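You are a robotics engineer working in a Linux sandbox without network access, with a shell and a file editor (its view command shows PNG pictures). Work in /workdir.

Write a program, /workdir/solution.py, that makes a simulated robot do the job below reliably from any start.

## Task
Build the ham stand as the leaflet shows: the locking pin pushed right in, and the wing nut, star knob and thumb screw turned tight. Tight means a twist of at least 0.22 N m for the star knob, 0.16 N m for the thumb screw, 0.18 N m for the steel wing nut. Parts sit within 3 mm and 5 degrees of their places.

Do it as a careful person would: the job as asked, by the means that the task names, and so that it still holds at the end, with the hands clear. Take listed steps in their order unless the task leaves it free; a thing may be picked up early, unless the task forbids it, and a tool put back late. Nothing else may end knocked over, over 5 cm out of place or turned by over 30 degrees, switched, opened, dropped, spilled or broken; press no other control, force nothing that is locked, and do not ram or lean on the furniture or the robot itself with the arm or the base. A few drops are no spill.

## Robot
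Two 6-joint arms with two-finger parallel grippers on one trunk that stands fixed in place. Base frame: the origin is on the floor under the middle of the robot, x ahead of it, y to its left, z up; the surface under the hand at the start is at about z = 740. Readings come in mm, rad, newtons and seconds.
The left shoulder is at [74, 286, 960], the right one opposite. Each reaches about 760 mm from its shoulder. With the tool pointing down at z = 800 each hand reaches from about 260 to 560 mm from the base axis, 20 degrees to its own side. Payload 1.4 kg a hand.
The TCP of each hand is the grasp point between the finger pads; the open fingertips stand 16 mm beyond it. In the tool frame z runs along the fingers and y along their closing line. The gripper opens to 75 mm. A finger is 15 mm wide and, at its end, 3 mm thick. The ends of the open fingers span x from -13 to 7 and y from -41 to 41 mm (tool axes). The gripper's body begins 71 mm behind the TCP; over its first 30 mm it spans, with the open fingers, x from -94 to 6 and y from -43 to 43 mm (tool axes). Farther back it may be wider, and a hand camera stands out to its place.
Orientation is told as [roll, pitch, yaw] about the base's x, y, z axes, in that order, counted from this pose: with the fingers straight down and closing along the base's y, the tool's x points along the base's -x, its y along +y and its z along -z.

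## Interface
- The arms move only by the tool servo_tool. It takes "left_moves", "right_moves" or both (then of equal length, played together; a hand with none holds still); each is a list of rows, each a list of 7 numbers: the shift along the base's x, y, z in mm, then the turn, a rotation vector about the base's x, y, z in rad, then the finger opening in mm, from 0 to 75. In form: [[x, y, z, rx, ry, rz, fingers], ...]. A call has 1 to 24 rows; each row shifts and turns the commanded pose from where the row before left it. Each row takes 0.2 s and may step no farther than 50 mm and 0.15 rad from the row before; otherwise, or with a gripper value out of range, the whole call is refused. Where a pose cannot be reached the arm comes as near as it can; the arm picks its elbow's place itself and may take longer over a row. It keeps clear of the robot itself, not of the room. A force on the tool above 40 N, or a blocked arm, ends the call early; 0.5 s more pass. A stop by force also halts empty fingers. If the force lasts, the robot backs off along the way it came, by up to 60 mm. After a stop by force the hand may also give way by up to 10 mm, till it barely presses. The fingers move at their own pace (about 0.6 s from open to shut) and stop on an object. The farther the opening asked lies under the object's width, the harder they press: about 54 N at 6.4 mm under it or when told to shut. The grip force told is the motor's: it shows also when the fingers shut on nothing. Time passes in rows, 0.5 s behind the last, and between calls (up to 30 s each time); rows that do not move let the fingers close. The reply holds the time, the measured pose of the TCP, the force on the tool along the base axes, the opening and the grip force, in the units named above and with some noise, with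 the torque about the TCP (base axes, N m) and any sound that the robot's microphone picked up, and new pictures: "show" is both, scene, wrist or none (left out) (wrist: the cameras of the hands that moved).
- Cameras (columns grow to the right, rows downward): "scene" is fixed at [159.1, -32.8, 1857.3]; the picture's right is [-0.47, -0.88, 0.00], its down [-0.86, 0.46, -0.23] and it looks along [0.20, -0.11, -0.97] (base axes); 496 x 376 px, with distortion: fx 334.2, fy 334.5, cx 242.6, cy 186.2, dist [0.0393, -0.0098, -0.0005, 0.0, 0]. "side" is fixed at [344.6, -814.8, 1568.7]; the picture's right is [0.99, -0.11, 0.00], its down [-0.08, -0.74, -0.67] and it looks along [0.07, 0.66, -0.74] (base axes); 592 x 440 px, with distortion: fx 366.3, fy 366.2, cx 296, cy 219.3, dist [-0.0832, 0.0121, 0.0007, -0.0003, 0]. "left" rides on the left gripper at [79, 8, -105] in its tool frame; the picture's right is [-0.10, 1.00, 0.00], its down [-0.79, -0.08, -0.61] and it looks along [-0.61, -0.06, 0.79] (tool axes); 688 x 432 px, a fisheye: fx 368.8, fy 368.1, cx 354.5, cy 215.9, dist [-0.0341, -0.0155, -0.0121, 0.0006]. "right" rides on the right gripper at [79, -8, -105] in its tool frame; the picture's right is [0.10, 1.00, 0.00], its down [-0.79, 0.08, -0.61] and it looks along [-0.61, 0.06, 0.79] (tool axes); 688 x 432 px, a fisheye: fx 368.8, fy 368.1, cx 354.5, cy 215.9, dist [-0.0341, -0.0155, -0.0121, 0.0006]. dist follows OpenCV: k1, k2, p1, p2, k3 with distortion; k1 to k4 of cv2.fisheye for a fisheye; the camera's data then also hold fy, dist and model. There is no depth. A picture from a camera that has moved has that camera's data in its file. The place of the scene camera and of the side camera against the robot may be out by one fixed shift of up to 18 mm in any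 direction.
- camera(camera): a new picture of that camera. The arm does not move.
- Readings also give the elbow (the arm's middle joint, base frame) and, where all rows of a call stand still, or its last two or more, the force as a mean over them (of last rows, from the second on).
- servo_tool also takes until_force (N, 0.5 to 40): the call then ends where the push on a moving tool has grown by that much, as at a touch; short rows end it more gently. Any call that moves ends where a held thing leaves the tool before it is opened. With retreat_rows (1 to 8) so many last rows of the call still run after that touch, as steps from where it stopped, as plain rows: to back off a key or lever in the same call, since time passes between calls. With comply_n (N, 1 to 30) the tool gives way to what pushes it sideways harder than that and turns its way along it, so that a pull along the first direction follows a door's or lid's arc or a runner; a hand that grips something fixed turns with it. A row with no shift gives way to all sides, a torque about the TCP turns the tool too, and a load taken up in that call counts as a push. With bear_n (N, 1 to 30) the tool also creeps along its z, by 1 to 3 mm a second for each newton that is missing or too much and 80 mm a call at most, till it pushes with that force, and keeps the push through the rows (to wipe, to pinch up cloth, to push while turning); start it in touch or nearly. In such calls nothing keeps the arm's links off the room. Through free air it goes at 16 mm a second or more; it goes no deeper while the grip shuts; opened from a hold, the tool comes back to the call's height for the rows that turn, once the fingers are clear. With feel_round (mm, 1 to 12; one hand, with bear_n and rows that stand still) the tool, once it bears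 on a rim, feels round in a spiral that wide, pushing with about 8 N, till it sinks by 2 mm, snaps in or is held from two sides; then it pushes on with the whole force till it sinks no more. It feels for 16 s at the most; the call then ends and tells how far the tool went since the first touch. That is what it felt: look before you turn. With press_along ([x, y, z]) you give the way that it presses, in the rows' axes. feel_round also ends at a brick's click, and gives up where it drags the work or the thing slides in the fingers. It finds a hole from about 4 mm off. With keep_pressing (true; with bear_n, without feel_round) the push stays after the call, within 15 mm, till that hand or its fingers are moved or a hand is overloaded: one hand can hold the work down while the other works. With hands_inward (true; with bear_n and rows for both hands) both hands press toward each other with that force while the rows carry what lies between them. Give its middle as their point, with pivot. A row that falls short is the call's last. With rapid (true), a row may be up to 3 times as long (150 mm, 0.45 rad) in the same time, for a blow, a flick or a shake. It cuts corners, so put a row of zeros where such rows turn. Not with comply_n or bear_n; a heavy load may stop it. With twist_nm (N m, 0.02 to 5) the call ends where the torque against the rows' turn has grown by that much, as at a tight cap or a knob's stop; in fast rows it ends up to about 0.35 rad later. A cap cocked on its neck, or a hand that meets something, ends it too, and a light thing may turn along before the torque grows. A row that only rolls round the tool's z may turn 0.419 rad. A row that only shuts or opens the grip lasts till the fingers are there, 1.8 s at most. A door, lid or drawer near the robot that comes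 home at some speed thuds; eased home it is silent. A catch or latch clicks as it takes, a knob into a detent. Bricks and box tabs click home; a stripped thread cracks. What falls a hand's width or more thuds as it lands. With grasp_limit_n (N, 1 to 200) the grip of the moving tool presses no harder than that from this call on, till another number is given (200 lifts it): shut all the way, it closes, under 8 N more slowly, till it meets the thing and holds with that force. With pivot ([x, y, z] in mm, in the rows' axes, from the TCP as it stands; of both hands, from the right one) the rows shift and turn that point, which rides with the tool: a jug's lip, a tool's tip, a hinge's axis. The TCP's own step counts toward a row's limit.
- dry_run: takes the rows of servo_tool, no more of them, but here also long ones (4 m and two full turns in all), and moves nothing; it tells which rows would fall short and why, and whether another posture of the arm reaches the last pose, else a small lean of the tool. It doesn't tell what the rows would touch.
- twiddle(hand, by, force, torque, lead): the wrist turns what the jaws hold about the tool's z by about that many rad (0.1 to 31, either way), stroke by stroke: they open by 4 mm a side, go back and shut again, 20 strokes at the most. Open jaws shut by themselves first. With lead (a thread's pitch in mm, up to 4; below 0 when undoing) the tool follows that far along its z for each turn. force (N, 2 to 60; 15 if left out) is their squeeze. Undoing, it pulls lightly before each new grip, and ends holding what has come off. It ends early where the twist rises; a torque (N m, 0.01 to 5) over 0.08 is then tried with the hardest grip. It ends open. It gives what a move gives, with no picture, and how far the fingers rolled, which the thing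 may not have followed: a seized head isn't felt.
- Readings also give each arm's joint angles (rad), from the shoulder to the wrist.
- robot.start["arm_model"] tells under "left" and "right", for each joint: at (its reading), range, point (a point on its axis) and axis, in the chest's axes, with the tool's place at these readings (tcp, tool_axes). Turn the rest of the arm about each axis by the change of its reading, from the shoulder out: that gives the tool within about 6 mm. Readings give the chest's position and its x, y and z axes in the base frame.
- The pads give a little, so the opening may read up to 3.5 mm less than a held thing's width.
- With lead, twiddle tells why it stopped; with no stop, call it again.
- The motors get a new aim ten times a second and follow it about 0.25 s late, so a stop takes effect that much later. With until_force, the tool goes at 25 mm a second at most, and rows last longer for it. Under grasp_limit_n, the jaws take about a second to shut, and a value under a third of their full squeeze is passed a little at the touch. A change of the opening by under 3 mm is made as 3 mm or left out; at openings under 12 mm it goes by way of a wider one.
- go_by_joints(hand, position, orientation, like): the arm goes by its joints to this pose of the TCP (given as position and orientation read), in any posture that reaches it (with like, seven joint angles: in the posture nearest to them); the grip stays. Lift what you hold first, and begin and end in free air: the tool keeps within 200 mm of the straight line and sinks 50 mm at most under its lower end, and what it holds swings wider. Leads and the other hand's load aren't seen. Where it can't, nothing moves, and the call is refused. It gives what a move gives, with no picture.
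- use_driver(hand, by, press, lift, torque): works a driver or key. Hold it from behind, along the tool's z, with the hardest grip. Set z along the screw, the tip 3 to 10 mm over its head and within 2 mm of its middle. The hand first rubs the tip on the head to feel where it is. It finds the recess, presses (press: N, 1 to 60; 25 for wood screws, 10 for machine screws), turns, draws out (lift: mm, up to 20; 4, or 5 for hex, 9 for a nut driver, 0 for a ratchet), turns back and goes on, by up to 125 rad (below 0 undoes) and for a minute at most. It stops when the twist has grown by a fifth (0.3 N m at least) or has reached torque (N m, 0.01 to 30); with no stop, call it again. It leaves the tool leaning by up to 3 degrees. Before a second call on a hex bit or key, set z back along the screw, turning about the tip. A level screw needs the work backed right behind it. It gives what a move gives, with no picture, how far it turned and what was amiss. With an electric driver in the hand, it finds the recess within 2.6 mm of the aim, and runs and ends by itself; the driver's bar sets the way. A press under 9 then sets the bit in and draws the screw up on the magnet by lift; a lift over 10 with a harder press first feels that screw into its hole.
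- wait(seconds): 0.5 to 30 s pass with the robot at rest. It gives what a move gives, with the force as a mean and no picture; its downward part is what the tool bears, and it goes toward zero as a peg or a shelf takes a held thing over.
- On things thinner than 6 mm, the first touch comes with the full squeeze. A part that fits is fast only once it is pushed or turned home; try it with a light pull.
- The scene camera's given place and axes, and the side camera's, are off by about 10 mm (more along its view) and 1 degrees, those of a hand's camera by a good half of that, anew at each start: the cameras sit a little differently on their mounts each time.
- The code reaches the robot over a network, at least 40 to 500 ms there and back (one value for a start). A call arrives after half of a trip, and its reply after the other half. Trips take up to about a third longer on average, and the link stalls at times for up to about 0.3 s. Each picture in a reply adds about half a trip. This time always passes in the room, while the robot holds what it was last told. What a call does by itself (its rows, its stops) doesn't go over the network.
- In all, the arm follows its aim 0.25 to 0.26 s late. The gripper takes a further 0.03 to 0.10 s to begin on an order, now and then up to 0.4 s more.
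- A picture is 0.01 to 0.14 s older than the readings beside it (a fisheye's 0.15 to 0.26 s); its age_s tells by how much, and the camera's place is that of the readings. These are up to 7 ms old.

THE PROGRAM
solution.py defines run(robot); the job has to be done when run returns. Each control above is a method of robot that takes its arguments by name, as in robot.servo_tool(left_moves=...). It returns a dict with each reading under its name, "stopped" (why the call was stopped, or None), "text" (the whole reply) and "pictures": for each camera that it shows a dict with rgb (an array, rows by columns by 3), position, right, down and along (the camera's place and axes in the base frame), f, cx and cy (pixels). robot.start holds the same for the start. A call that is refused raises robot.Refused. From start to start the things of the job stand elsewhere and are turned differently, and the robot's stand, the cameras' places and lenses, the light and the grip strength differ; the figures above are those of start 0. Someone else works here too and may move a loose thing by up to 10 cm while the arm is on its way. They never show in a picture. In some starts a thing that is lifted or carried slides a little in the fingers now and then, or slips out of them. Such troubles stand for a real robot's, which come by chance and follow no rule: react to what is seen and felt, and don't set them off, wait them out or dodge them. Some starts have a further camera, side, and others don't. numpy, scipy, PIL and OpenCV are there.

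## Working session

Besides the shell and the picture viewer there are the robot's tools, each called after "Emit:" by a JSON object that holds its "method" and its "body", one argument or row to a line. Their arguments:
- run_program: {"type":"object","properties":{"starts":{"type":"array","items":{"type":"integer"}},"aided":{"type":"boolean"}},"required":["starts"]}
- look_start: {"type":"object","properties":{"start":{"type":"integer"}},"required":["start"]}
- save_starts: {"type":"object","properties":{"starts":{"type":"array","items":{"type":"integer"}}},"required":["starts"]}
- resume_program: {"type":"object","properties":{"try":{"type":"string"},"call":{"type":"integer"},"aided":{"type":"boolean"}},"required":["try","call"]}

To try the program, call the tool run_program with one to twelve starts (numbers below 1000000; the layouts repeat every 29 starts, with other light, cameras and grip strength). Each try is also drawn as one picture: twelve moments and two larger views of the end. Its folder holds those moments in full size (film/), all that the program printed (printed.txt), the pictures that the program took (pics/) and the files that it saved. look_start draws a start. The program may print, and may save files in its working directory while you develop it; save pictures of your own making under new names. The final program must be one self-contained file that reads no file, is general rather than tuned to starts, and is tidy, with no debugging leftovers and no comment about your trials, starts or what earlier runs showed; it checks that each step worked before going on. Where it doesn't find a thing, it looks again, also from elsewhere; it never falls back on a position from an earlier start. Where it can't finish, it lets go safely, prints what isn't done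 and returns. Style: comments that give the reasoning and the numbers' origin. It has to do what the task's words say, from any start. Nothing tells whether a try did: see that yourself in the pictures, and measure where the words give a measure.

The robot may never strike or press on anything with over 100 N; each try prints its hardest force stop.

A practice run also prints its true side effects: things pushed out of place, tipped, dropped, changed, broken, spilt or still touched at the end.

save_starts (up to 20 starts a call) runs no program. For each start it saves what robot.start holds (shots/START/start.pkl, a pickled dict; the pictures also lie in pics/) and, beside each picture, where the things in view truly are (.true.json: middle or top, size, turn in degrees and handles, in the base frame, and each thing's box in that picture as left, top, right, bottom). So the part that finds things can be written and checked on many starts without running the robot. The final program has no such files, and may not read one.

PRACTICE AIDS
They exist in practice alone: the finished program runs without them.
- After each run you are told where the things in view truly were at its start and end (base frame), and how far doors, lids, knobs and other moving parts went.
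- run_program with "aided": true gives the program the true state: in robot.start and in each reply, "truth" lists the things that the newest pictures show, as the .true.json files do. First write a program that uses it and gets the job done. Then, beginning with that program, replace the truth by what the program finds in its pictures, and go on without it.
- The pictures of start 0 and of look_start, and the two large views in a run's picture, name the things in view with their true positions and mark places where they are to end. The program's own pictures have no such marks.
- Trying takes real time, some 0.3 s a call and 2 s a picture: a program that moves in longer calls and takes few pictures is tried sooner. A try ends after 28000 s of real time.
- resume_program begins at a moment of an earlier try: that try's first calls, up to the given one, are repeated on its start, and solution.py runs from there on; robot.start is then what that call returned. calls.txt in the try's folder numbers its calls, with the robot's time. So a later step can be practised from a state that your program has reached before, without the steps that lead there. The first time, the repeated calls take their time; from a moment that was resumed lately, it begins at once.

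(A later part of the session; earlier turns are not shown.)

View /workdir/v/a.png

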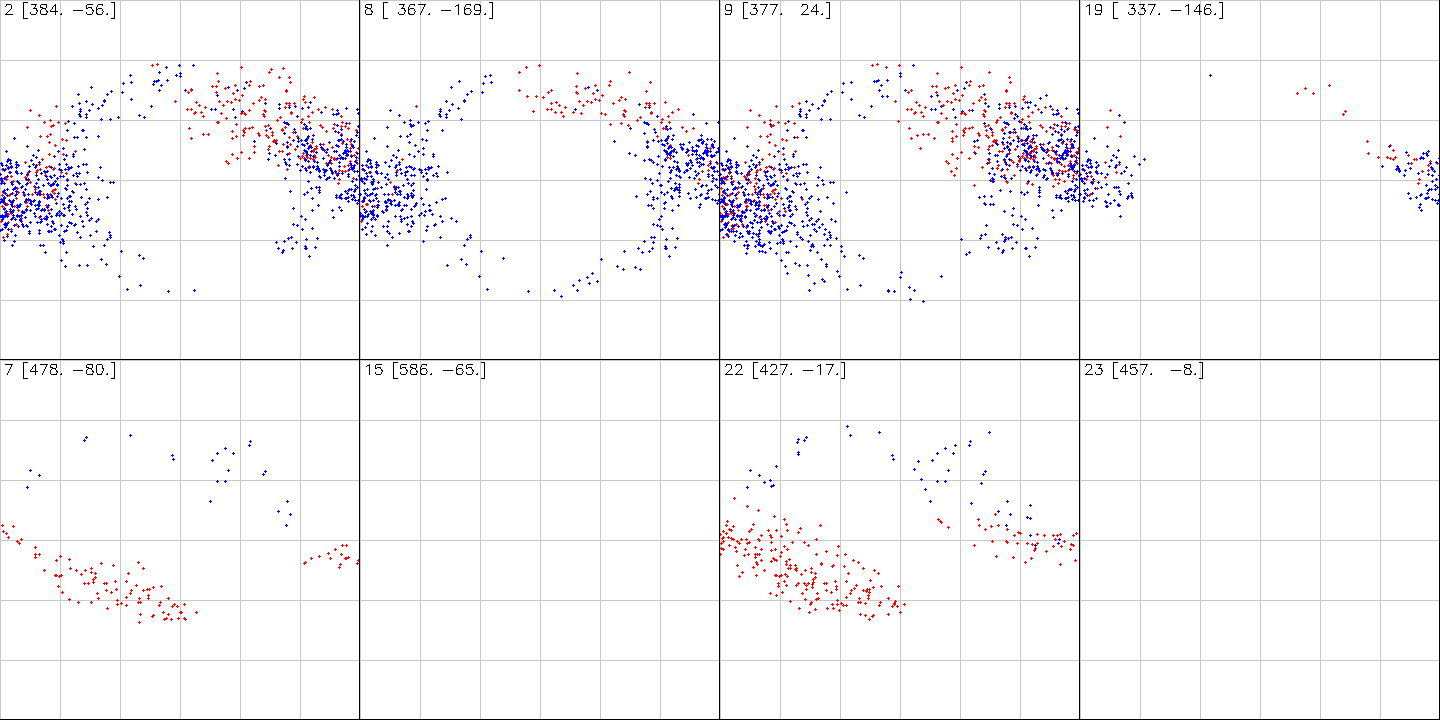

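```bash
cd /workdir; ls; wc -l src/*.py dev/*.py; cat dev/build.sh
```

```text
__pycache__
all.py
dev
old
pics
runs
shots
solution.py
src
start0
v
   234 src/a_geometry.py
   212 src/b_parts.py
   154 src/c_vision.py
    81 src/d_belief.py
   305 src/e_arm.py
   183 src/f_bench.py
   350 src/g_search.py
   146 src/h_plans.py
   102 src/i_hands.py
   118 src/j_fitting.py
    39 src/k_threads.py
    94 dev/base0.py
    21 dev/c1.py
    35 dev/c2.py
     1 dev/cfg.py
     4 dev/ck.py
     2 dev/ed.py
     9 dev/env.py
    13 dev/f1.py
    21 dev/f2.py
    26 dev/f3.py
    61 dev/f4.py
    15 dev/f5.py
    12 dev/f6.py
    12 dev/f7.py
    15 dev/f8.py
    19 dev/fake.py
    16 dev/g1.py
     5 dev/g2.py
    16 dev/h1.py
    17 dev/k0.py
    15 dev/k1.py
    28 dev/k2.py
    10 dev/k3.py
    25 dev/k4.py
     4 dev/m1.py
    18 dev/m2.py
    23 dev/m3.py
    22 dev/m4.py
    29 dev/m5.py
     8 dev/m6.py
    14 dev/m7.py
    26 dev/m8.py
    12 dev/m9.py
     4 dev/notes.py
    20 dev/p1.py
    12 dev/p2.py
    20 dev/p3.py
    22 dev/p4.py
    15 dev/p5.py
    48 dev/pfit.py
    22 dev/plot.py
    72 dev/pm.py
    12 dev/r1.py
   106 dev/rec.py
    13 dev/s1.py
    30 dev/s2.py
    17 dev/sheet.py
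    24 dev/show.py
    11 dev/t1.py
     9 dev/t10.py
    13 dev/t11.py
    10 dev/t12.py
    20 dev/t13.py
    13 dev/t2.py
    20 dev/t3.py
    47 dev/t4.py
    39 dev/t5.py
    12 dev/t6.py
     8 dev/t7.py
     7 dev/t8.py
    34 dev/t9.py
    28 dev/tools.py
  3280 total
#!/bin/bash
# build.sh main.py : dev build of solution.py
cd /workdir; cat src/*.py dev/tools.py dev/rec.py "$@" > solution.py; python -m py_compile solution.py
```

```bash
cd /workdir; cat src/a_geometry.py src/b_parts.py
```

```text
import contextlib
import functools
import itertools

import cv2
import numpy as np
from scipy.linalg import block_diag
from scipy.spatial import ConvexHull
from scipy.spatial.distance import cdist
from scipy.spatial.transform import Rotation


class Trouble(Exception):
    """A step did not work."""


# ------------------------------------------------------------------ geometry
# Lengths are in mm, angles in rad. A pose is a 4 x 4 matrix; a twist is a
# shift followed by a rotation vector.

DEG = np.pi / 180
X, Y, Z = np.eye(3)


def rot(vector):
    """Rotation matrix of a rotation vector."""
    return cv2.Rodrigues(np.asarray(vector, float))[0]


def rotvec(matrix):
    return Rotation.from_matrix(matrix[:3, :3]).as_rotvec()


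def pose(place=(0, 0, 0), turn=None):
    out = np.eye(4)
    out[:3, 3] = place
    if turn is not None:
        out[:3, :3] = turn if np.ndim(turn) == 2 else rot(turn)
    return out


def yawed(angle, place=(0, 0, 0)):
    return pose(place, angle * Z)


def inv(a):
    return np.linalg.inv(a)


def apply(a, points):
    """Moves points by a pose, or by each of a stack of poses."""
    shift = a[..., :3, 3] if a.ndim == 2 else a[..., None, :3, 3]
    return np.asarray(points, float) @ np.swapaxes(a[..., :3, :3], -1, -2) + shift


def from_twist(twist):
    return pose(twist[:3], twist[3:])


def to_twist(a):
    return np.r_[a[:3, 3], rotvec(a)]


def adjoint(a):
    """Carries a small twist from the frame a into the frame that a is given in."""
    out = np.kron(np.eye(2), a[:3, :3])
    out[:3, 3:] = np.cross(a[:3, 3], a[:3, :3].T).T
    return out


def shifted(a, shift):
    """The pose moved along the base's axes."""
    return pose(shift) @ a


def turned(a, point, vector):
    """The pose turned about a point, both given in the base frame."""
    return pose(point, vector) @ pose(-np.asarray(point, float)) @ a


def between(a, b, share):
    """Straight line for the place, even turn for the axes."""
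    turn = rot(share * rotvec(b[:3, :3] @ a[:3, :3].T))
    return pose(a[:3, 3] + share * (b[:3, 3] - a[:3, 3]), turn @ a[:3, :3])


def apart(a, b):
    """Distance and angle between two poses."""
    return norm(a[:3, 3] - b[:3, 3]), norm(rotvec(a[:3, :3].T @ b[:3, :3]))


def norm(vector):
    return float(np.linalg.norm(vector))


def unit(vector):
    return vector / (np.linalg.norm(vector, axis=-1, keepdims=True) + 1e-12)


def wrap(angle, period=2 * np.pi):
    return (angle + period / 2) % period - period / 2


def heading(vector):
    return float(np.arctan2(vector[1], vector[0]))


class Solid:
    """A convex body, the hull of some points, less convex holes.

    A smooth one shows only its silhouette.
    """

    def __init__(self, points, holes=(), smooth=False):
        self.points, self.holes, self.smooth = np.asarray(points, float), holes, smooth
        hull = ConvexHull(self.points)
        first = np.unique(hull.equations.round(4) + 0.0, axis=0, return_index=True)[1]
        self.planes = hull.equations[first]
        self.edges = []
        for i, (corners, neighbours) in enumerate(zip(hull.simplices, hull.neighbors)):
            for k, j in enumerate(neighbours):
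                n1, n2 = hull.equations[i, :3], hull.equations[j, :3]
                if i < j and n1 @ n2 < 0.9999:
                    self.edges.append((*np.delete(corners, k), n1, n2))

    def span(self, eye, rays, grow):
        """Where the rays eye + t * ray enter and leave the hull."""
        height = self.planes[:, :3] @ eye + self.planes[:, 3] - grow
        rate = rays @ self.planes[:, :3].T + 1e-12
        t = -height / rate
        return (np.where(rate < 0, t, 0).max(axis=1).clip(0),
                np.where(rate > 0, t, 1).min(axis=1).clip(max=1))

    def hides(self, eye, rays, grow):
        enter, leave = self.span(eye, rays, grow)
        hit = enter < leave
        for hole in self.holes:
            index = np.flatnonzero(hit)
            a, b = hole.span(eye, rays[index], 0.1)
            hit[index[(a <= enter[index]) & (b >= leave[index])]] = False
        return hit

    def distance(self, points):
        """A lower bound of the distance to the hull; negative inside."""
        return (points @ self.planes[:, :3].T + self.planes[:, 3]).max(axis=-1)

    def gap(self, points):
        """The same, but a point in a hole is outside."""
        return np.max([self.distance(points)] + [-hole.distance(points) for hole in self.holes], axis=0)


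class Model:
    """Solids in one frame, with points spread along their edges."""

    def __init__(self, solids, step=2.0):
        self.solids = solids
        rows = []
        for solid in solids:
            for body in (solid, *solid.holes):
                for i, j, n1, n2 in body.edges:
                    a, b = body.points[i], body.points[j]
                    crease = n1 @ n2 < np.cos(35 * DEG) and not solid.smooth
                    if crease or body is solid:
                        count = max(1, round(norm(b - a) / step))
                        for share in (np.arange(count) + 0.5) / count:
                            rows.append([*(a + share * (b - a)), *unit(b - a), *n1, *n2,
                                         crease, body is not solid, norm(b - a) / count])
        rows = np.array(rows).reshape(-1, 15)
        self.points, self.tangents, self.n1, self.n2 = np.split(rows[:, :12], 4, axis=1)
        self.crease, self.of_hole, self.length = rows[:, 12] > 0, rows[:, 13] > 0, rows[:, 14]
        # Where two solids meet flush, one face of the edge is buried and no edge shows.
        def buried(direction):
            return self.distance(self.points + 0.2 * direction) < 0
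        across = unit(self.n1 - self.n2)
        self.seam = (buried(across) | buried(-across)) & ~buried(self.n1 + self.n2) & ~self.of_hole
        corners = np.vstack([solid.points for solid in solids])
        self.corners = corners[ConvexHull(corners).vertices]
        self.middle = (corners.min(axis=0) + corners.max(axis=0)) / 2
        self.radius = np.linalg.norm(corners - self.middle, axis=1).max()

    def hides(self, eye, points, grow=-0.15):
        hidden = np.zeros(len(points), bool)
        rays = points - eye
        # Only rays that pass through the bounding sphere can be blocked.
        t = (rays @ (self.middle - eye) / (rays ** 2).sum(axis=1)).clip(0, 1)
        near = np.linalg.norm(eye + t[:, None] * rays - self.middle, axis=1) < self.radius + 3
        for solid in self.solids:
            index = np.flatnonzero(near & ~hidden)
            if len(index):
                hidden[index] = solid.hides(eye, rays[index], grow)
        return hidden

    def outline(self, eye):
        """Indices of the edge points that show as an edge from the eye."""
        sight = eye - self.points
        front1, front2 = (self.n1 * sight).sum(axis=1) > 0, (self.n2 * sight).sum(axis=1) > 0
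        index = np.flatnonzero((self.of_hole | (front1 != front2) | (self.crease & front1)) & ~self.seam)
        return index[~self.hides(eye, self.points[index])]

    def distance(self, points):
        return np.min([solid.distance(points) for solid in self.solids], axis=0)

    def gap(self, points):
        return np.min([solid.gap(points) for solid in self.solids], axis=0)


def box(x, y, z):
    return np.array(list(itertools.product(x, y, z)), float)


def both(half):
    return -half, half


def lathe(profile, centre=(0, 0), sides=24):
    """Points of a round body along z, from (radius, z) pairs."""
    angles = np.arange(sides) * 2 * np.pi / sides
    return np.array([[centre[0] + r * np.cos(a), centre[1] + r * np.sin(a), z]
                     for r, z in profile for a in angles])


def along_x(points):
    """Lays a body that was built along z along x."""
    return points[:, [2, 0, 1]]


def along_y(points):
    """Lays a body that was built along z along y."""
    return points[:, [0, 2, 1]]


def plate(outline, y):
    """A flat piece from its (x, z) outline and its span in y."""
    return np.array([[x, side, z] for x, z in outline for side in y], float)


# ------------------------------------------------------------------ the parts
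# All sizes were measured on close pictures of the parts, to about 0.3 mm.

TABLE = 740.0
HALF_TURN = yawed(np.pi)
UPRIGHT = np.eye(4)


class Kind:
    """What is known of a part before it is seen.

    rests: the ways it can lie on the table, the last shaky of them too shaky to put it down so;
    perches: the ways it stands in the holder.
    same: turns that leave it as it is; alike: turns that change it little.
    pinches: (middle, closing line, width) of the places to take it by.
    """

    def __init__(self, name, colour, solids, step, rests=(UPRIGHT,), shaky=0, perches=(),
                 same=(), alike=(), pinches=()):
        self.name, self.colour, self.model = name, colour, Model(solids, step)
        self.same, self.alike, self.pinches = [np.eye(4), *same], [np.eye(4), *alike], pinches
        self.rests = [shifted(rest, Z * (TABLE - apply(rest, self.model.corners)[:, 2].min())) for rest in rests]
        self.stands = [rest @ turn for rest in self.rests[:len(rests) - shaky] for turn in self.same
                       if abs(apply(rest @ turn, self.model.corners)[:, 2].min() - TABLE) < 0.1]
        self.perches = [pose(Z * (TABLE + height)) for height in perches]
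        cells = np.unique((self.model.points / 5).round(), axis=0, return_index=True)[1]
        self.skin = self.model.points[cells]


def lying(axis, degrees=90):
    return pose(turn=axis * degrees * DEG)


def mirrored(outline):
    return [(-x, z) for x, z in outline]


def bore(radius, z, centre=(0, 0)):
    return lathe([(radius, z[0]), (radius, z[1])], centre, 16)


def make_board():
    """Origin on the table under its middle, x toward the socket."""
    tray = Solid(box((-25, 95.3), both(46.1), (23.8, 24)))  # only its rim shows
    cross = [Solid(along_y(bore(4.6, (15.3 * side, 34.8 * side), (150, 44.5)))) for side in (-1, 1)]
    mortise = Solid(box((134.7, 165.3), both(15.3), (24, 64)))
    return Kind("board", "wood", [
        Solid(box(both(200), both(80), (6, 24)), [tray]),
        Solid(box((115.2, 184.8), both(34.8), (24, 64)), [mortise, *cross]),
        Solid(lathe([(4, 24), (4, 32), (3, 33)], (-150, 0), 16)),
        Solid(lathe([(3.2, 24), (3.2, 40.5), (1.7, 42)], (-68, 0), 16)),
    ], 3.0, rests=[], perches=[0], alike=[HALF_TURN])


def make_rest():
    """Origin under the peg hole, x along the tail."""
    solids = [Solid(box((-30, 100), both(20), (0, 3)), [Solid(bore(4.1, (0, 3))), Solid(bore(3.2, (0, 3), (82, 0)))])]
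    wing = np.array([(-30, 20, 15), (22.2, 20, 15), (-22, 58.2, 48.2), (14, 58.2, 48.2)])
    for side in (-1, 1):
        solids.append(Solid(box((-30, 51.5), (17 * side, 20 * side), (3, 15.8))))
        solids.append(Solid(np.vstack([wing, wing + (0, -2.1, 2.1)]) * (1, side, 1)))
        solids.append(Solid(lathe([(2.3, 3), (2.3, 17), (0.3, 23)], (18 * side, 0), 10), smooth=True))
    pinches = [((x, 0, 9), Y, 40) for x in (34, 44)]
    pinches += [((-2, 44 * side, 37.3), unit(np.array([0, -33.2 * side, 38.2])), 3) for side in (-1, 1)]
    return Kind("spiked rest", "steel", solids, 2.0, pinches=pinches)


def make_nut():
    """Origin under the hub, wings along x."""
    wing = [(5, 1.3), (11.3, 4), (18, 12.3), (17.2, 18.8), (13.7, 21), (10.3, 20.3), (5, 9.7)]
    return Kind("wing nut", "steel", [
        Solid(lathe([(6.8, 0), (6.6, 10)], sides=20), [Solid(bore(3, (0, 10)))]),
        Solid(plate(wing, both(1.7))), Solid(plate(mirrored(wing), both(1.7))),
    ], 1.0, rests=[lying(X), UPRIGHT], same=[HALF_TURN], pinches=[((0, 0, 15), X, 36)])


def make_upright():
    """Origin under its foot, the cross hole along y."""
    return Kind("upright", "wood", [
        Solid(np.vstack([box(both(13), both(13), (0,)), box(both(15), both(15), (4, 150))]),
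              [Solid(along_y(bore(4.5, both(15), (0, 20.3))))]),
        Solid(np.vstack([box(both(9), both(9), (150, 165.5)), box(both(7), both(7), (169,))])),
        Solid(lathe([(3.5, 169), (3.5, 184), (2.5, 185)], sides=16)),
    ], 2.0, rests=[UPRIGHT, lying(X), lying(Y)], same=[HALF_TURN], alike=[yawed(90 * DEG)],
        pinches=[((0, 0, z), axis, 30) for z in (135, 100) for axis in (X, Y)])


def make_pin():
    """Origin where the shaft leaves the head, the shaft along y."""
    return Kind("locking pin", "wood", [
        Solid(box(both(10.8), (-23.5, 0), both(10.8))),
        Solid(along_y(lathe([(4, 0), (4, 60.5), (2.5, 62.5)], sides=16))),
    ], 1.5, same=[lying(Y, angle) for angle in (90, 180, 270)],
        pinches=[((0, -12, 0), axis, 21.6) for axis in (X, Z)]
        + [((x, -11.75, z), Y, 23.5) for x in both(7.5) for z in both(7.5)])


def make_arm():
    """Origin under the big hole, the small one toward -x."""
    holes = [Solid(box(both(9.1), both(9.1), (0, 20))), Solid(box((-86.1, -73.9), both(6.1), (0, 20)))]
    return Kind("wooden arm", "wood", [Solid(box((-105, 25), both(20), (0, 20)), holes)], 2.0,
                same=[pose((0, 0, 20), np.pi * X)], alike=[yawed(np.pi, (-80, 0, 0))],
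                pinches=[((x, 0, 10), Y, 40) for x in (-20, -45, -90)] + [((x, 0, 10), Z, 20) for x in (-40, -95)])


def make_knob():
    """Origin under the hub. Its lobes are rounded, so only their silhouette counts."""
    lobe = np.array([[r * np.cos(a * DEG), side * r * np.sin(a * DEG), 0]
                     for r, a in ((19.9, 4), (18.8, 12), (16.3, 32)) for side in (-1, 1)] + [[-3, 0, 0]])
    lobe = np.vstack([lobe + 9.5 * Z, lobe + 19.4 * Z, 0.75 * lobe + 23 * Z])
    turns = [yawed(angle * DEG) for angle in range(0, 360, 60)]
    solids = [Solid(lathe([(14.3, 0), (14.3, 9.5)]), smooth=True)]
    solids += [Solid(apply(turn, lobe), smooth=True) for turn in turns]
    return Kind("star knob", "dark", solids, 1.5, same=turns[1:], alike=[yawed(30 * DEG)],
                pinches=[((0, 0, 14), turn[:3, 1], 35) for turn in turns[:3]])


def make_ring():
    """Origin on top of the square peg, the ring's axis along x."""
    def hoop(radius):
        return along_x(lathe([(radius, -11), (radius, 11)], (0, 42), 48))
    band = [((0, 33.7 * np.sin(a), 42 + 33.7 * np.cos(a)), X, 22) for a in np.array([0, 50, -50, 90, -90]) * DEG]
    return Kind("hoof ring", "steel", [
        Solid(hoop(35.5), [Solid(hoop(32))]),
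        Solid(box(both(11), both(9.4), (74, 86)), [Solid(bore(3.8, (76, 86)))]),
        Solid(box(both(11), both(11), (0, 8.3))),
        Solid(box(both(6), both(6), (-19, 0))),
    ], 2.0, rests=[lying(Y)], perches=[45], same=[HALF_TURN], pinches=[*band, ((0, 0, 81), Y, 18.8)])


def make_screw():
    """Origin at the tip, the paddle along x."""
    paddle = [(8.4, 44), (17, 52), (17, 60.7), (15.5, 63.3), (12, 65)]
    return Kind("thumb screw", "steel", [
        Solid(lathe([(2.9, 0), (3.65, 1), (3.65, 38)], sides=16)),
        Solid(lathe([(8.1, 38), (8.1, 44)], sides=20)),
        Solid(plate(paddle + mirrored(paddle), both(2.2))),
    ], 1.2, rests=[lying(X), UPRIGHT], shaky=1, perches=[7], same=[HALF_TURN],
        pinches=[((0, 0, 56), X, 34), ((0, 0, 56), Y, 4.4), ((0, 0, 27), X, 7.3)])


def make_holder():
    holes = [Solid(box((-81, -49), both(16), (5, 45))), Solid(bore(4.4, (7, 45), (70, 0)))]
    return Kind("holder", "wood", [Solid(box(both(95), both(40), (0, 45)), holes)], 3.0, alike=[HALF_TURN])


def make_leaflet():
    """Origin under the middle of its lower edge; it leans back along y. Made 12 mm too big, as it is only kept clear of."""
    foot, top = box(both(222), (-12, 205), (0, 8)), box(both(222), (180, 205), (275,))
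    return Kind("leaflet", "steel", [Solid(np.vstack([foot, top]))], 8.0)


BOARD, REST, NUT, POST, PIN = make_board(), make_rest(), make_nut(), make_upright(), make_pin()
ARM, KNOB, RING, SCREW = make_arm(), make_knob(), make_ring(), make_screw()
HOLDER, LEAFLET = make_holder(), make_leaflet()

# ------------------------------------------------------------------ the hand
# A finger, measured on its silhouette: at each z of the tool its back edge
# and its thickness. Its front edge is straight, at x = 7, and its inner face
# draws back by 3 mm from tip to root.

FINGER_Z = np.array([16, 4.4, -10.2, -52.2])
FINGER_BACK = np.array([-3.4, -16.7, -29, -63.6])
FINGER_THICK = np.array([2.5, 4.4, 6.4, 21.5])


def finger_faces(z):
    """y of the inner and the outer face of a shut finger."""
    inner = 3.07 * (16 - z) / 70 - 0.15
    return inner, inner + np.interp(-z, -FINGER_Z, FINGER_THICK)


@functools.lru_cache(maxsize=None)
def fingers(opening):
    solids = []
    for side in (-1, 1):
        levels = [box((back, 6.9), side * (opening / 2 + np.array(finger_faces(z))), (z,))
                  for z, back in zip(FINGER_Z, FINGER_BACK)]
        solids += [Solid(np.vstack(levels[:3]), smooth=True), Solid(np.vstack(levels[2:]), smooth=True)]
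    return Model(solids)


PALM = Model([Solid(box((-94, 9), both(66), (-100, -50)))], 50)


@functools.lru_cache(maxsize=None)
def hand_body(opening):
    """The hand as an obstacle to the other one: fingers, their roots, palm and motors, camera."""
    return Model([*fingers(opening).solids, Solid(box((-97, 9), both(max(opening / 2 + 26, 46)), (-100, -48))),
                  Solid(lathe([(34, -100), (34, -200)], (-44, 0), 8)), Solid(box((-15, 103), both(25), (-130, -96)))], 50)


@functools.lru_cache(maxsize=None)
def hand_balls(opening):
    """Balls (x, y, z, radius) that cover the hand, finest at the fingertips."""
    balls = []
    for z in (16, 12, 8, 3, -3, -10, -20, -30, -41):
        back = np.interp(-z, -FINGER_Z, FINGER_BACK)
        for x in np.linspace(back, 7, int((7 - back) / (5 if z > -12 else 12)) + 2):
            balls += [(x, side * (opening / 2 + y), z, 0) for y in finger_faces(z) for side in (-1, 1)]
    balls += [(x, side * (opening / 2 + y), -57, 8)                    # the fingers' roots
              for x in np.linspace(-87, 0, 7) for y in (10, 17) for side in (-1, 1)]
    balls += [(x, y, -80, 17) for x in (-78, -55, -33, -10) for y in (-28, 0, 28)]
    balls += [(-44, 0, z, 32) for z in (-115, -145)]                   # the motors
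    balls += [(x, 0, -121, 7) for x in (0, 20, 40, 60)]                # the camera's rod
    balls += [(86, y, -113, 17) for y in (-8, 8)]                      # the camera
    balls = np.array(balls)
    # The hand's turn is less sure than its place, so the balls grow toward the wrist.
    balls[:, 3] += 0.03 * (16 - balls[:, 2])
    return balls
```

```bash
cd /workdir; cat src/c_vision.py src/d_belief.py
```

```text
# ------------------------------------------------------------------ pictures

class View:
    """A hand camera's picture with its fisheye lens. The camera's frame is right, down, along."""

    def __init__(self, picture):
        self.rgb = np.asarray(picture["rgb"])
        self.size = np.array(self.rgb.shape[1::-1])
        self.focal = np.array([picture["f"], picture["fy"]])
        self.centre = np.array([picture["cx"], picture["cy"]])
        self.dist = np.asarray(picture["dist"], float)
        axes = np.column_stack([picture[name] for name in ("right", "down", "along")])
        self.told = pose(picture["position"], Rotation.from_matrix(axes).as_matrix())
        # In logarithms a shadow shifts the first channel only, and a colour
        # cast adds a constant; the 12 keeps the grain of dark parts small.
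        r, g, b = np.moveaxis(np.log(self.rgb.astype(np.float32) + 12), 2, 0)
        self.channels = cv2.GaussianBlur(np.dstack([(r + g + b) / 3, r - g, g - b]), (0, 0), 0.6)

    def project(self, points):
        x, y, z = np.moveaxis(points, -1, 0)
        k, radius = self.dist, np.hypot(x, y) + 1e-9
        angle = np.arctan2(radius, z)
        a2 = np.minimum(angle, 1.15) ** 2
        scale = angle * (1 + a2 * (k[0] + a2 * (k[1] + a2 * (k[2] + a2 * k[3])))) / radius
        return np.stack([x * scale, y * scale], axis=-1) * self.focal + self.centre

    def inside(self, pixels, margin=4):
        # The lens's circle ends about 355 px from the middle.
        return (((pixels > margin) & (pixels < self.size - 1 - margin)).all(axis=-1)
                & (np.linalg.norm(pixels - self.centre, axis=-1) < 345))


def sample(image, pixels):
    pixels = pixels.astype(np.float32)
    return cv2.remap(image, pixels[..., 0], pixels[..., 1], cv2.INTER_LINEAR,
                     borderMode=cv2.BORDER_REPLICATE)


class Edges:
    """A model's visible edges in one view, and the picture's contrast across them."""

    STEP = 0.5  # px between samples across an edge

    def __init__(self, view, model, seen, others, reach):
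        eye = inv(seen)[:3, 3]
        index = model.outline(eye)
        points = apply(seen, model.points[index])
        keep = view.inside(view.project(points))
        for other, other_seen, grow in others:
            back = inv(other_seen)
            keep[keep] = ~other.hides(back[:3, 3], apply(back, points[keep]), grow)
        self.index, points = index[keep], points[keep]
        self.view, self.points = view, model.points[self.index]
        self.pixels = view.project(points)
        along = view.project(points + 0.1 * model.tangents[self.index] @ seen[:3, :3].T) - self.pixels
        # A point stands for as many pixels of edge as it covers, up to the
        # 5 px over which its contrast is averaged.
        self.weight = np.minimum(10 * np.linalg.norm(along, axis=1) * model.length[self.index], 5) / 5
        along = unit(along)
        self.normals = along @ [[0, 1], [-1, 0]]
        self.offsets = np.arange(-reach - 2, reach + 2.1, self.STEP)
        self.contrast = np.zeros((len(points), len(self.offsets)), np.float32)
        if len(points):
            line = self.pixels[:, None] + self.offsets[:, None] * self.normals[:, None]
            colour = sum(sample(view.channels, line + s * along[:, None]) for s in (-2, -1, 0, 1, 2)) / 5
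            step = (colour[:, 4:] - colour[:, :-4]) * np.float32([1, 2.5, 1.5])
            self.contrast[:, 2:-2] = np.linalg.norm(step, axis=2)

    def shift(self, seen):
        """How far each point moves across its edge when the model is seen at this pose."""
        return ((self.view.project(apply(seen, self.points)) - self.pixels) * self.normals).sum(axis=1)


def peaks(contrast, offsets):
    """Offsets and strengths (0 to 1) of the contrast's maxima along each line."""
    a, b, c = contrast[:, :-2], contrast[:, 1:-1], contrast[:, 2:]
    top = (b > a) & (b >= c)
    place = offsets[1:-1] + Edges.STEP * 0.5 * (a - c) / np.minimum(a - 2 * b + c, -1e-6) * top
    # Grain and wood figure give steps of about 0.05; true edges mostly over 0.15.
    return place, np.where(top, b ** 2 / (b ** 2 + 0.12 ** 2), 0)


def search(slopes, place, strength, weight, mean, reach, rng):
    """The state, in units of its prior, that lays the most points on edges."""
    grid = np.arange(-reach, reach + 0.1, 0.5)
    hits = np.zeros((len(place), len(grid)), np.float32)
    rows, columns = np.nonzero(strength)
    cells = np.round((place[rows, columns] + reach) * 2).astype(int).clip(0, len(grid) - 1)
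    hits[rows, cells] = strength[rows, columns]
    hits[:, [0, -1]] = 0
    some = rng.permutation(len(place))[:250]
    hits, slopes, weight = hits[some], slopes[some], weight[some] * len(place) / len(some)
    states, spread = mean[None], 1.0
    for width in np.geomspace(max(reach / 8, 1), 0.8, 5):
        field = hits
        for k in range(1, int(4 * width) + 1):
            near = cv2.dilate(hits, np.ones((1, 2 * k + 1), np.uint8))
            field = np.maximum(field, near * np.float32(np.exp(-0.5 * (k / 2 / width) ** 2)))
        steps = rng.standard_normal((800, len(mean))) * spread
        if len(states) > 1:
            # Stay within a few widths in the picture, but roam where the picture says little.
            values, axes = np.linalg.eigh(slopes.T @ slopes / len(slopes))
            steps = steps * np.minimum(1, 1.2 * width / spread / np.sqrt(values.clip(1e-9))) @ axes.T
        states = np.vstack([states, states[rng.integers(len(states), size=len(steps))] + steps])
        cells = (np.float32(2 * states) @ np.float32(slopes.T) + (2 * reach + 0.5)).clip(0, len(grid) - 1).astype(np.int32)
        score = field.ravel()[cells + np.arange(len(slopes), dtype=np.int32) * len(grid)] @ weight - 1.0 * ((states - mean) ** 2).sum(axis=1)
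        states, spread = states[np.argsort(-score)[:25]], spread * 0.7
    return states[0]


class Fit:
    """Fits a model's pose in one view to the edges, starting from a guess.

    prior is the covariance of the guess, as a twist in the model's frame;
    others lists what may hide the model, as (model, pose in the camera, margin).
    """

    def __init__(self, view, model, guess, prior, others):
        root = np.linalg.cholesky(prior)
        state, rng = np.zeros(6), np.random.default_rng(0)
        self.twist, self.covariance, self.seen = np.zeros(6), prior, guess
        self.count = self.score = self.support = self.evidence = self.surprise = 0.0
        # The search reaches three times as far as the guess is unsure.
        corners = [view.project(apply(guess @ from_twist(0.1 * axis), model.corners)) for axis in (0 * root[0], *root.T)]
        spread = 10 * np.median(np.sqrt(((corners[1:] - corners[0]) ** 2).sum(axis=(0, 2))))
        reaches = [reach for reach in (min(round(2.5 * spread), 45), 10) if 6 < reach <= 2.5 * spread + 1]
        for stage, reach in enumerate(reaches + [5, 4]):
            edges = Edges(view, model, guess @ from_twist(root @ state), others, reach)
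            if edges.weight.sum() < 3:
                return
            slopes = np.column_stack([100 * edges.shift(guess @ from_twist(root @ (state + 0.01 * axis)))
                                      for axis in np.eye(6)])
            place, strength = peaks(edges.contrast, edges.offsets)
            step = np.zeros(6)
            if stage < max(len(reaches), 1) and spread > 1:
                step = search(slopes, place, strength, edges.weight, -state, reach, rng)
            for width in (1.5, 1.2, 1.0, 0.8, 0.7, 0.6, 0.6, 0.6):
                miss = place - (slopes @ step)[:, None]
                chance = strength * np.exp(-0.5 * (miss / width) ** 2)
                total = chance.sum(axis=1)
                miss = (chance * miss).sum(axis=1) / (total + 1e-9)
                # Neighbouring points share their errors, so each counts as 1 px of noise.
                trust = edges.weight * total ** 2 / (total + 0.1) / np.maximum(total, 0.5)
                information = slopes.T @ (slopes * trust[:, None]) + np.eye(6)
                step = step + np.linalg.solve(information, slopes.T @ (trust * miss) - state - step)
            state = state + step
        self.twist, self.covariance = root @ state, root @ np.linalg.inv(information) @ root.T
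        self.seen, self.surprise = guess @ from_twist(self.twist), float(state @ state)
        self.count, self.score = float(edges.weight.sum()), float(edges.weight @ chance.max(axis=1))
        self.support = self.score / self.count
        # A wrong pose still finds edges under about a third of its points.
        self.evidence = self.score - 0.35 * self.count - 0.5 * self.surprise


# ------------------------------------------------------------------ what is believed
# The arms' errors, the cameras' mounts and the poses of all things share one
# Kalman filter, so that a picture of one thing also corrects the rest.

class Belief:
    def __init__(self):
        self.covariance, self.members = np.zeros((0, 0)), []

    def join(self, member, sigma):
        start = len(self.covariance)
        self.covariance = block_diag(self.covariance, np.diag(np.square(sigma)))
        self.members.append(member)
        return slice(start, len(self.covariance))

    def predict(self, slopes):
        return slopes @ self.covariance @ slopes.T

    def learn(self, slopes, prior, mean, covariance):
        """A quantity that depends on the state went from (0, prior) to (mean, covariance)."""
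        gain = np.linalg.solve(prior, slopes @ self.covariance).T
        self.covariance -= gain @ (prior - covariance) @ gain.T
        self.covariance = (self.covariance + self.covariance.T) / 2
        for member in self.members:
            member.correct((gain @ mean)[member.slot])

    def fade(self, slot, keep, noise):
        """Scales some errors by keep and adds noise (a covariance) to them."""
        self.covariance[slot] *= np.reshape(keep, (-1, 1))
        self.covariance[:, slot] *= keep
        self.covariance[slot, slot] += noise


class Frame:
    """An uncertain pose, given in its parent's frame (None: the base frame)."""

    def __init__(self, belief, parent, local, sigma):
        self.belief, self.parent, self.local = belief, parent, local
        self.slot = belief.join(self, sigma)

    @property
    def pose(self):
        return self.parent.pose @ self.local if self.parent else self.local

    def slopes(self):
        """How the state's errors move this frame, as a twist in its own axes."""
        out = np.zeros((6, len(self.belief.covariance)))
        out[:, self.slot] = np.eye(6)
        return out + adjoint(inv(self.local)) @ self.parent.slopes() if self.parent else out

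    def slopes_in(self, other):
        return self.slopes() - adjoint(inv(self.pose) @ other.pose) @ other.slopes()

    def correct(self, step):
        self.local = self.local @ from_twist(step)

    def blur(self, sigma, about=None, keep=1.0):
        """Makes the pose less sure, by a spread that is given in the frame about."""
        root = np.diag(sigma) if about is None else adjoint(inv(self.pose) @ about) * sigma
        self.belief.fade(self.slot, keep, root @ root.T)

    def put(self, parent, where, sigma, about=None):
        """Forgets the old pose; where is given in the base frame."""
        self.parent, self.local = parent, inv(parent.pose) @ where if parent else where
        self.blur(sigma, about, keep=0.0)


class Thing(Frame):
    def __init__(self, table, kind):
        super().__init__(table.belief, table, np.eye(4), np.ones(6))
        self.table, self.kind, self.model = table, kind, kind.model

    @property
    def middle(self):
        return apply(self.pose, self.model.middle)

    def lay(self, where, shift, turn):
        """It lies on the table, so its height is known; a small thing may lie askew, a big one can't."""
        tilt = min(40 / self.model.radius ** 2, 0.06)
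        self.put(self.table, where, [shift, shift, 0.5, tilt, tilt, turn], pose(apply(where, self.model.middle)))
```

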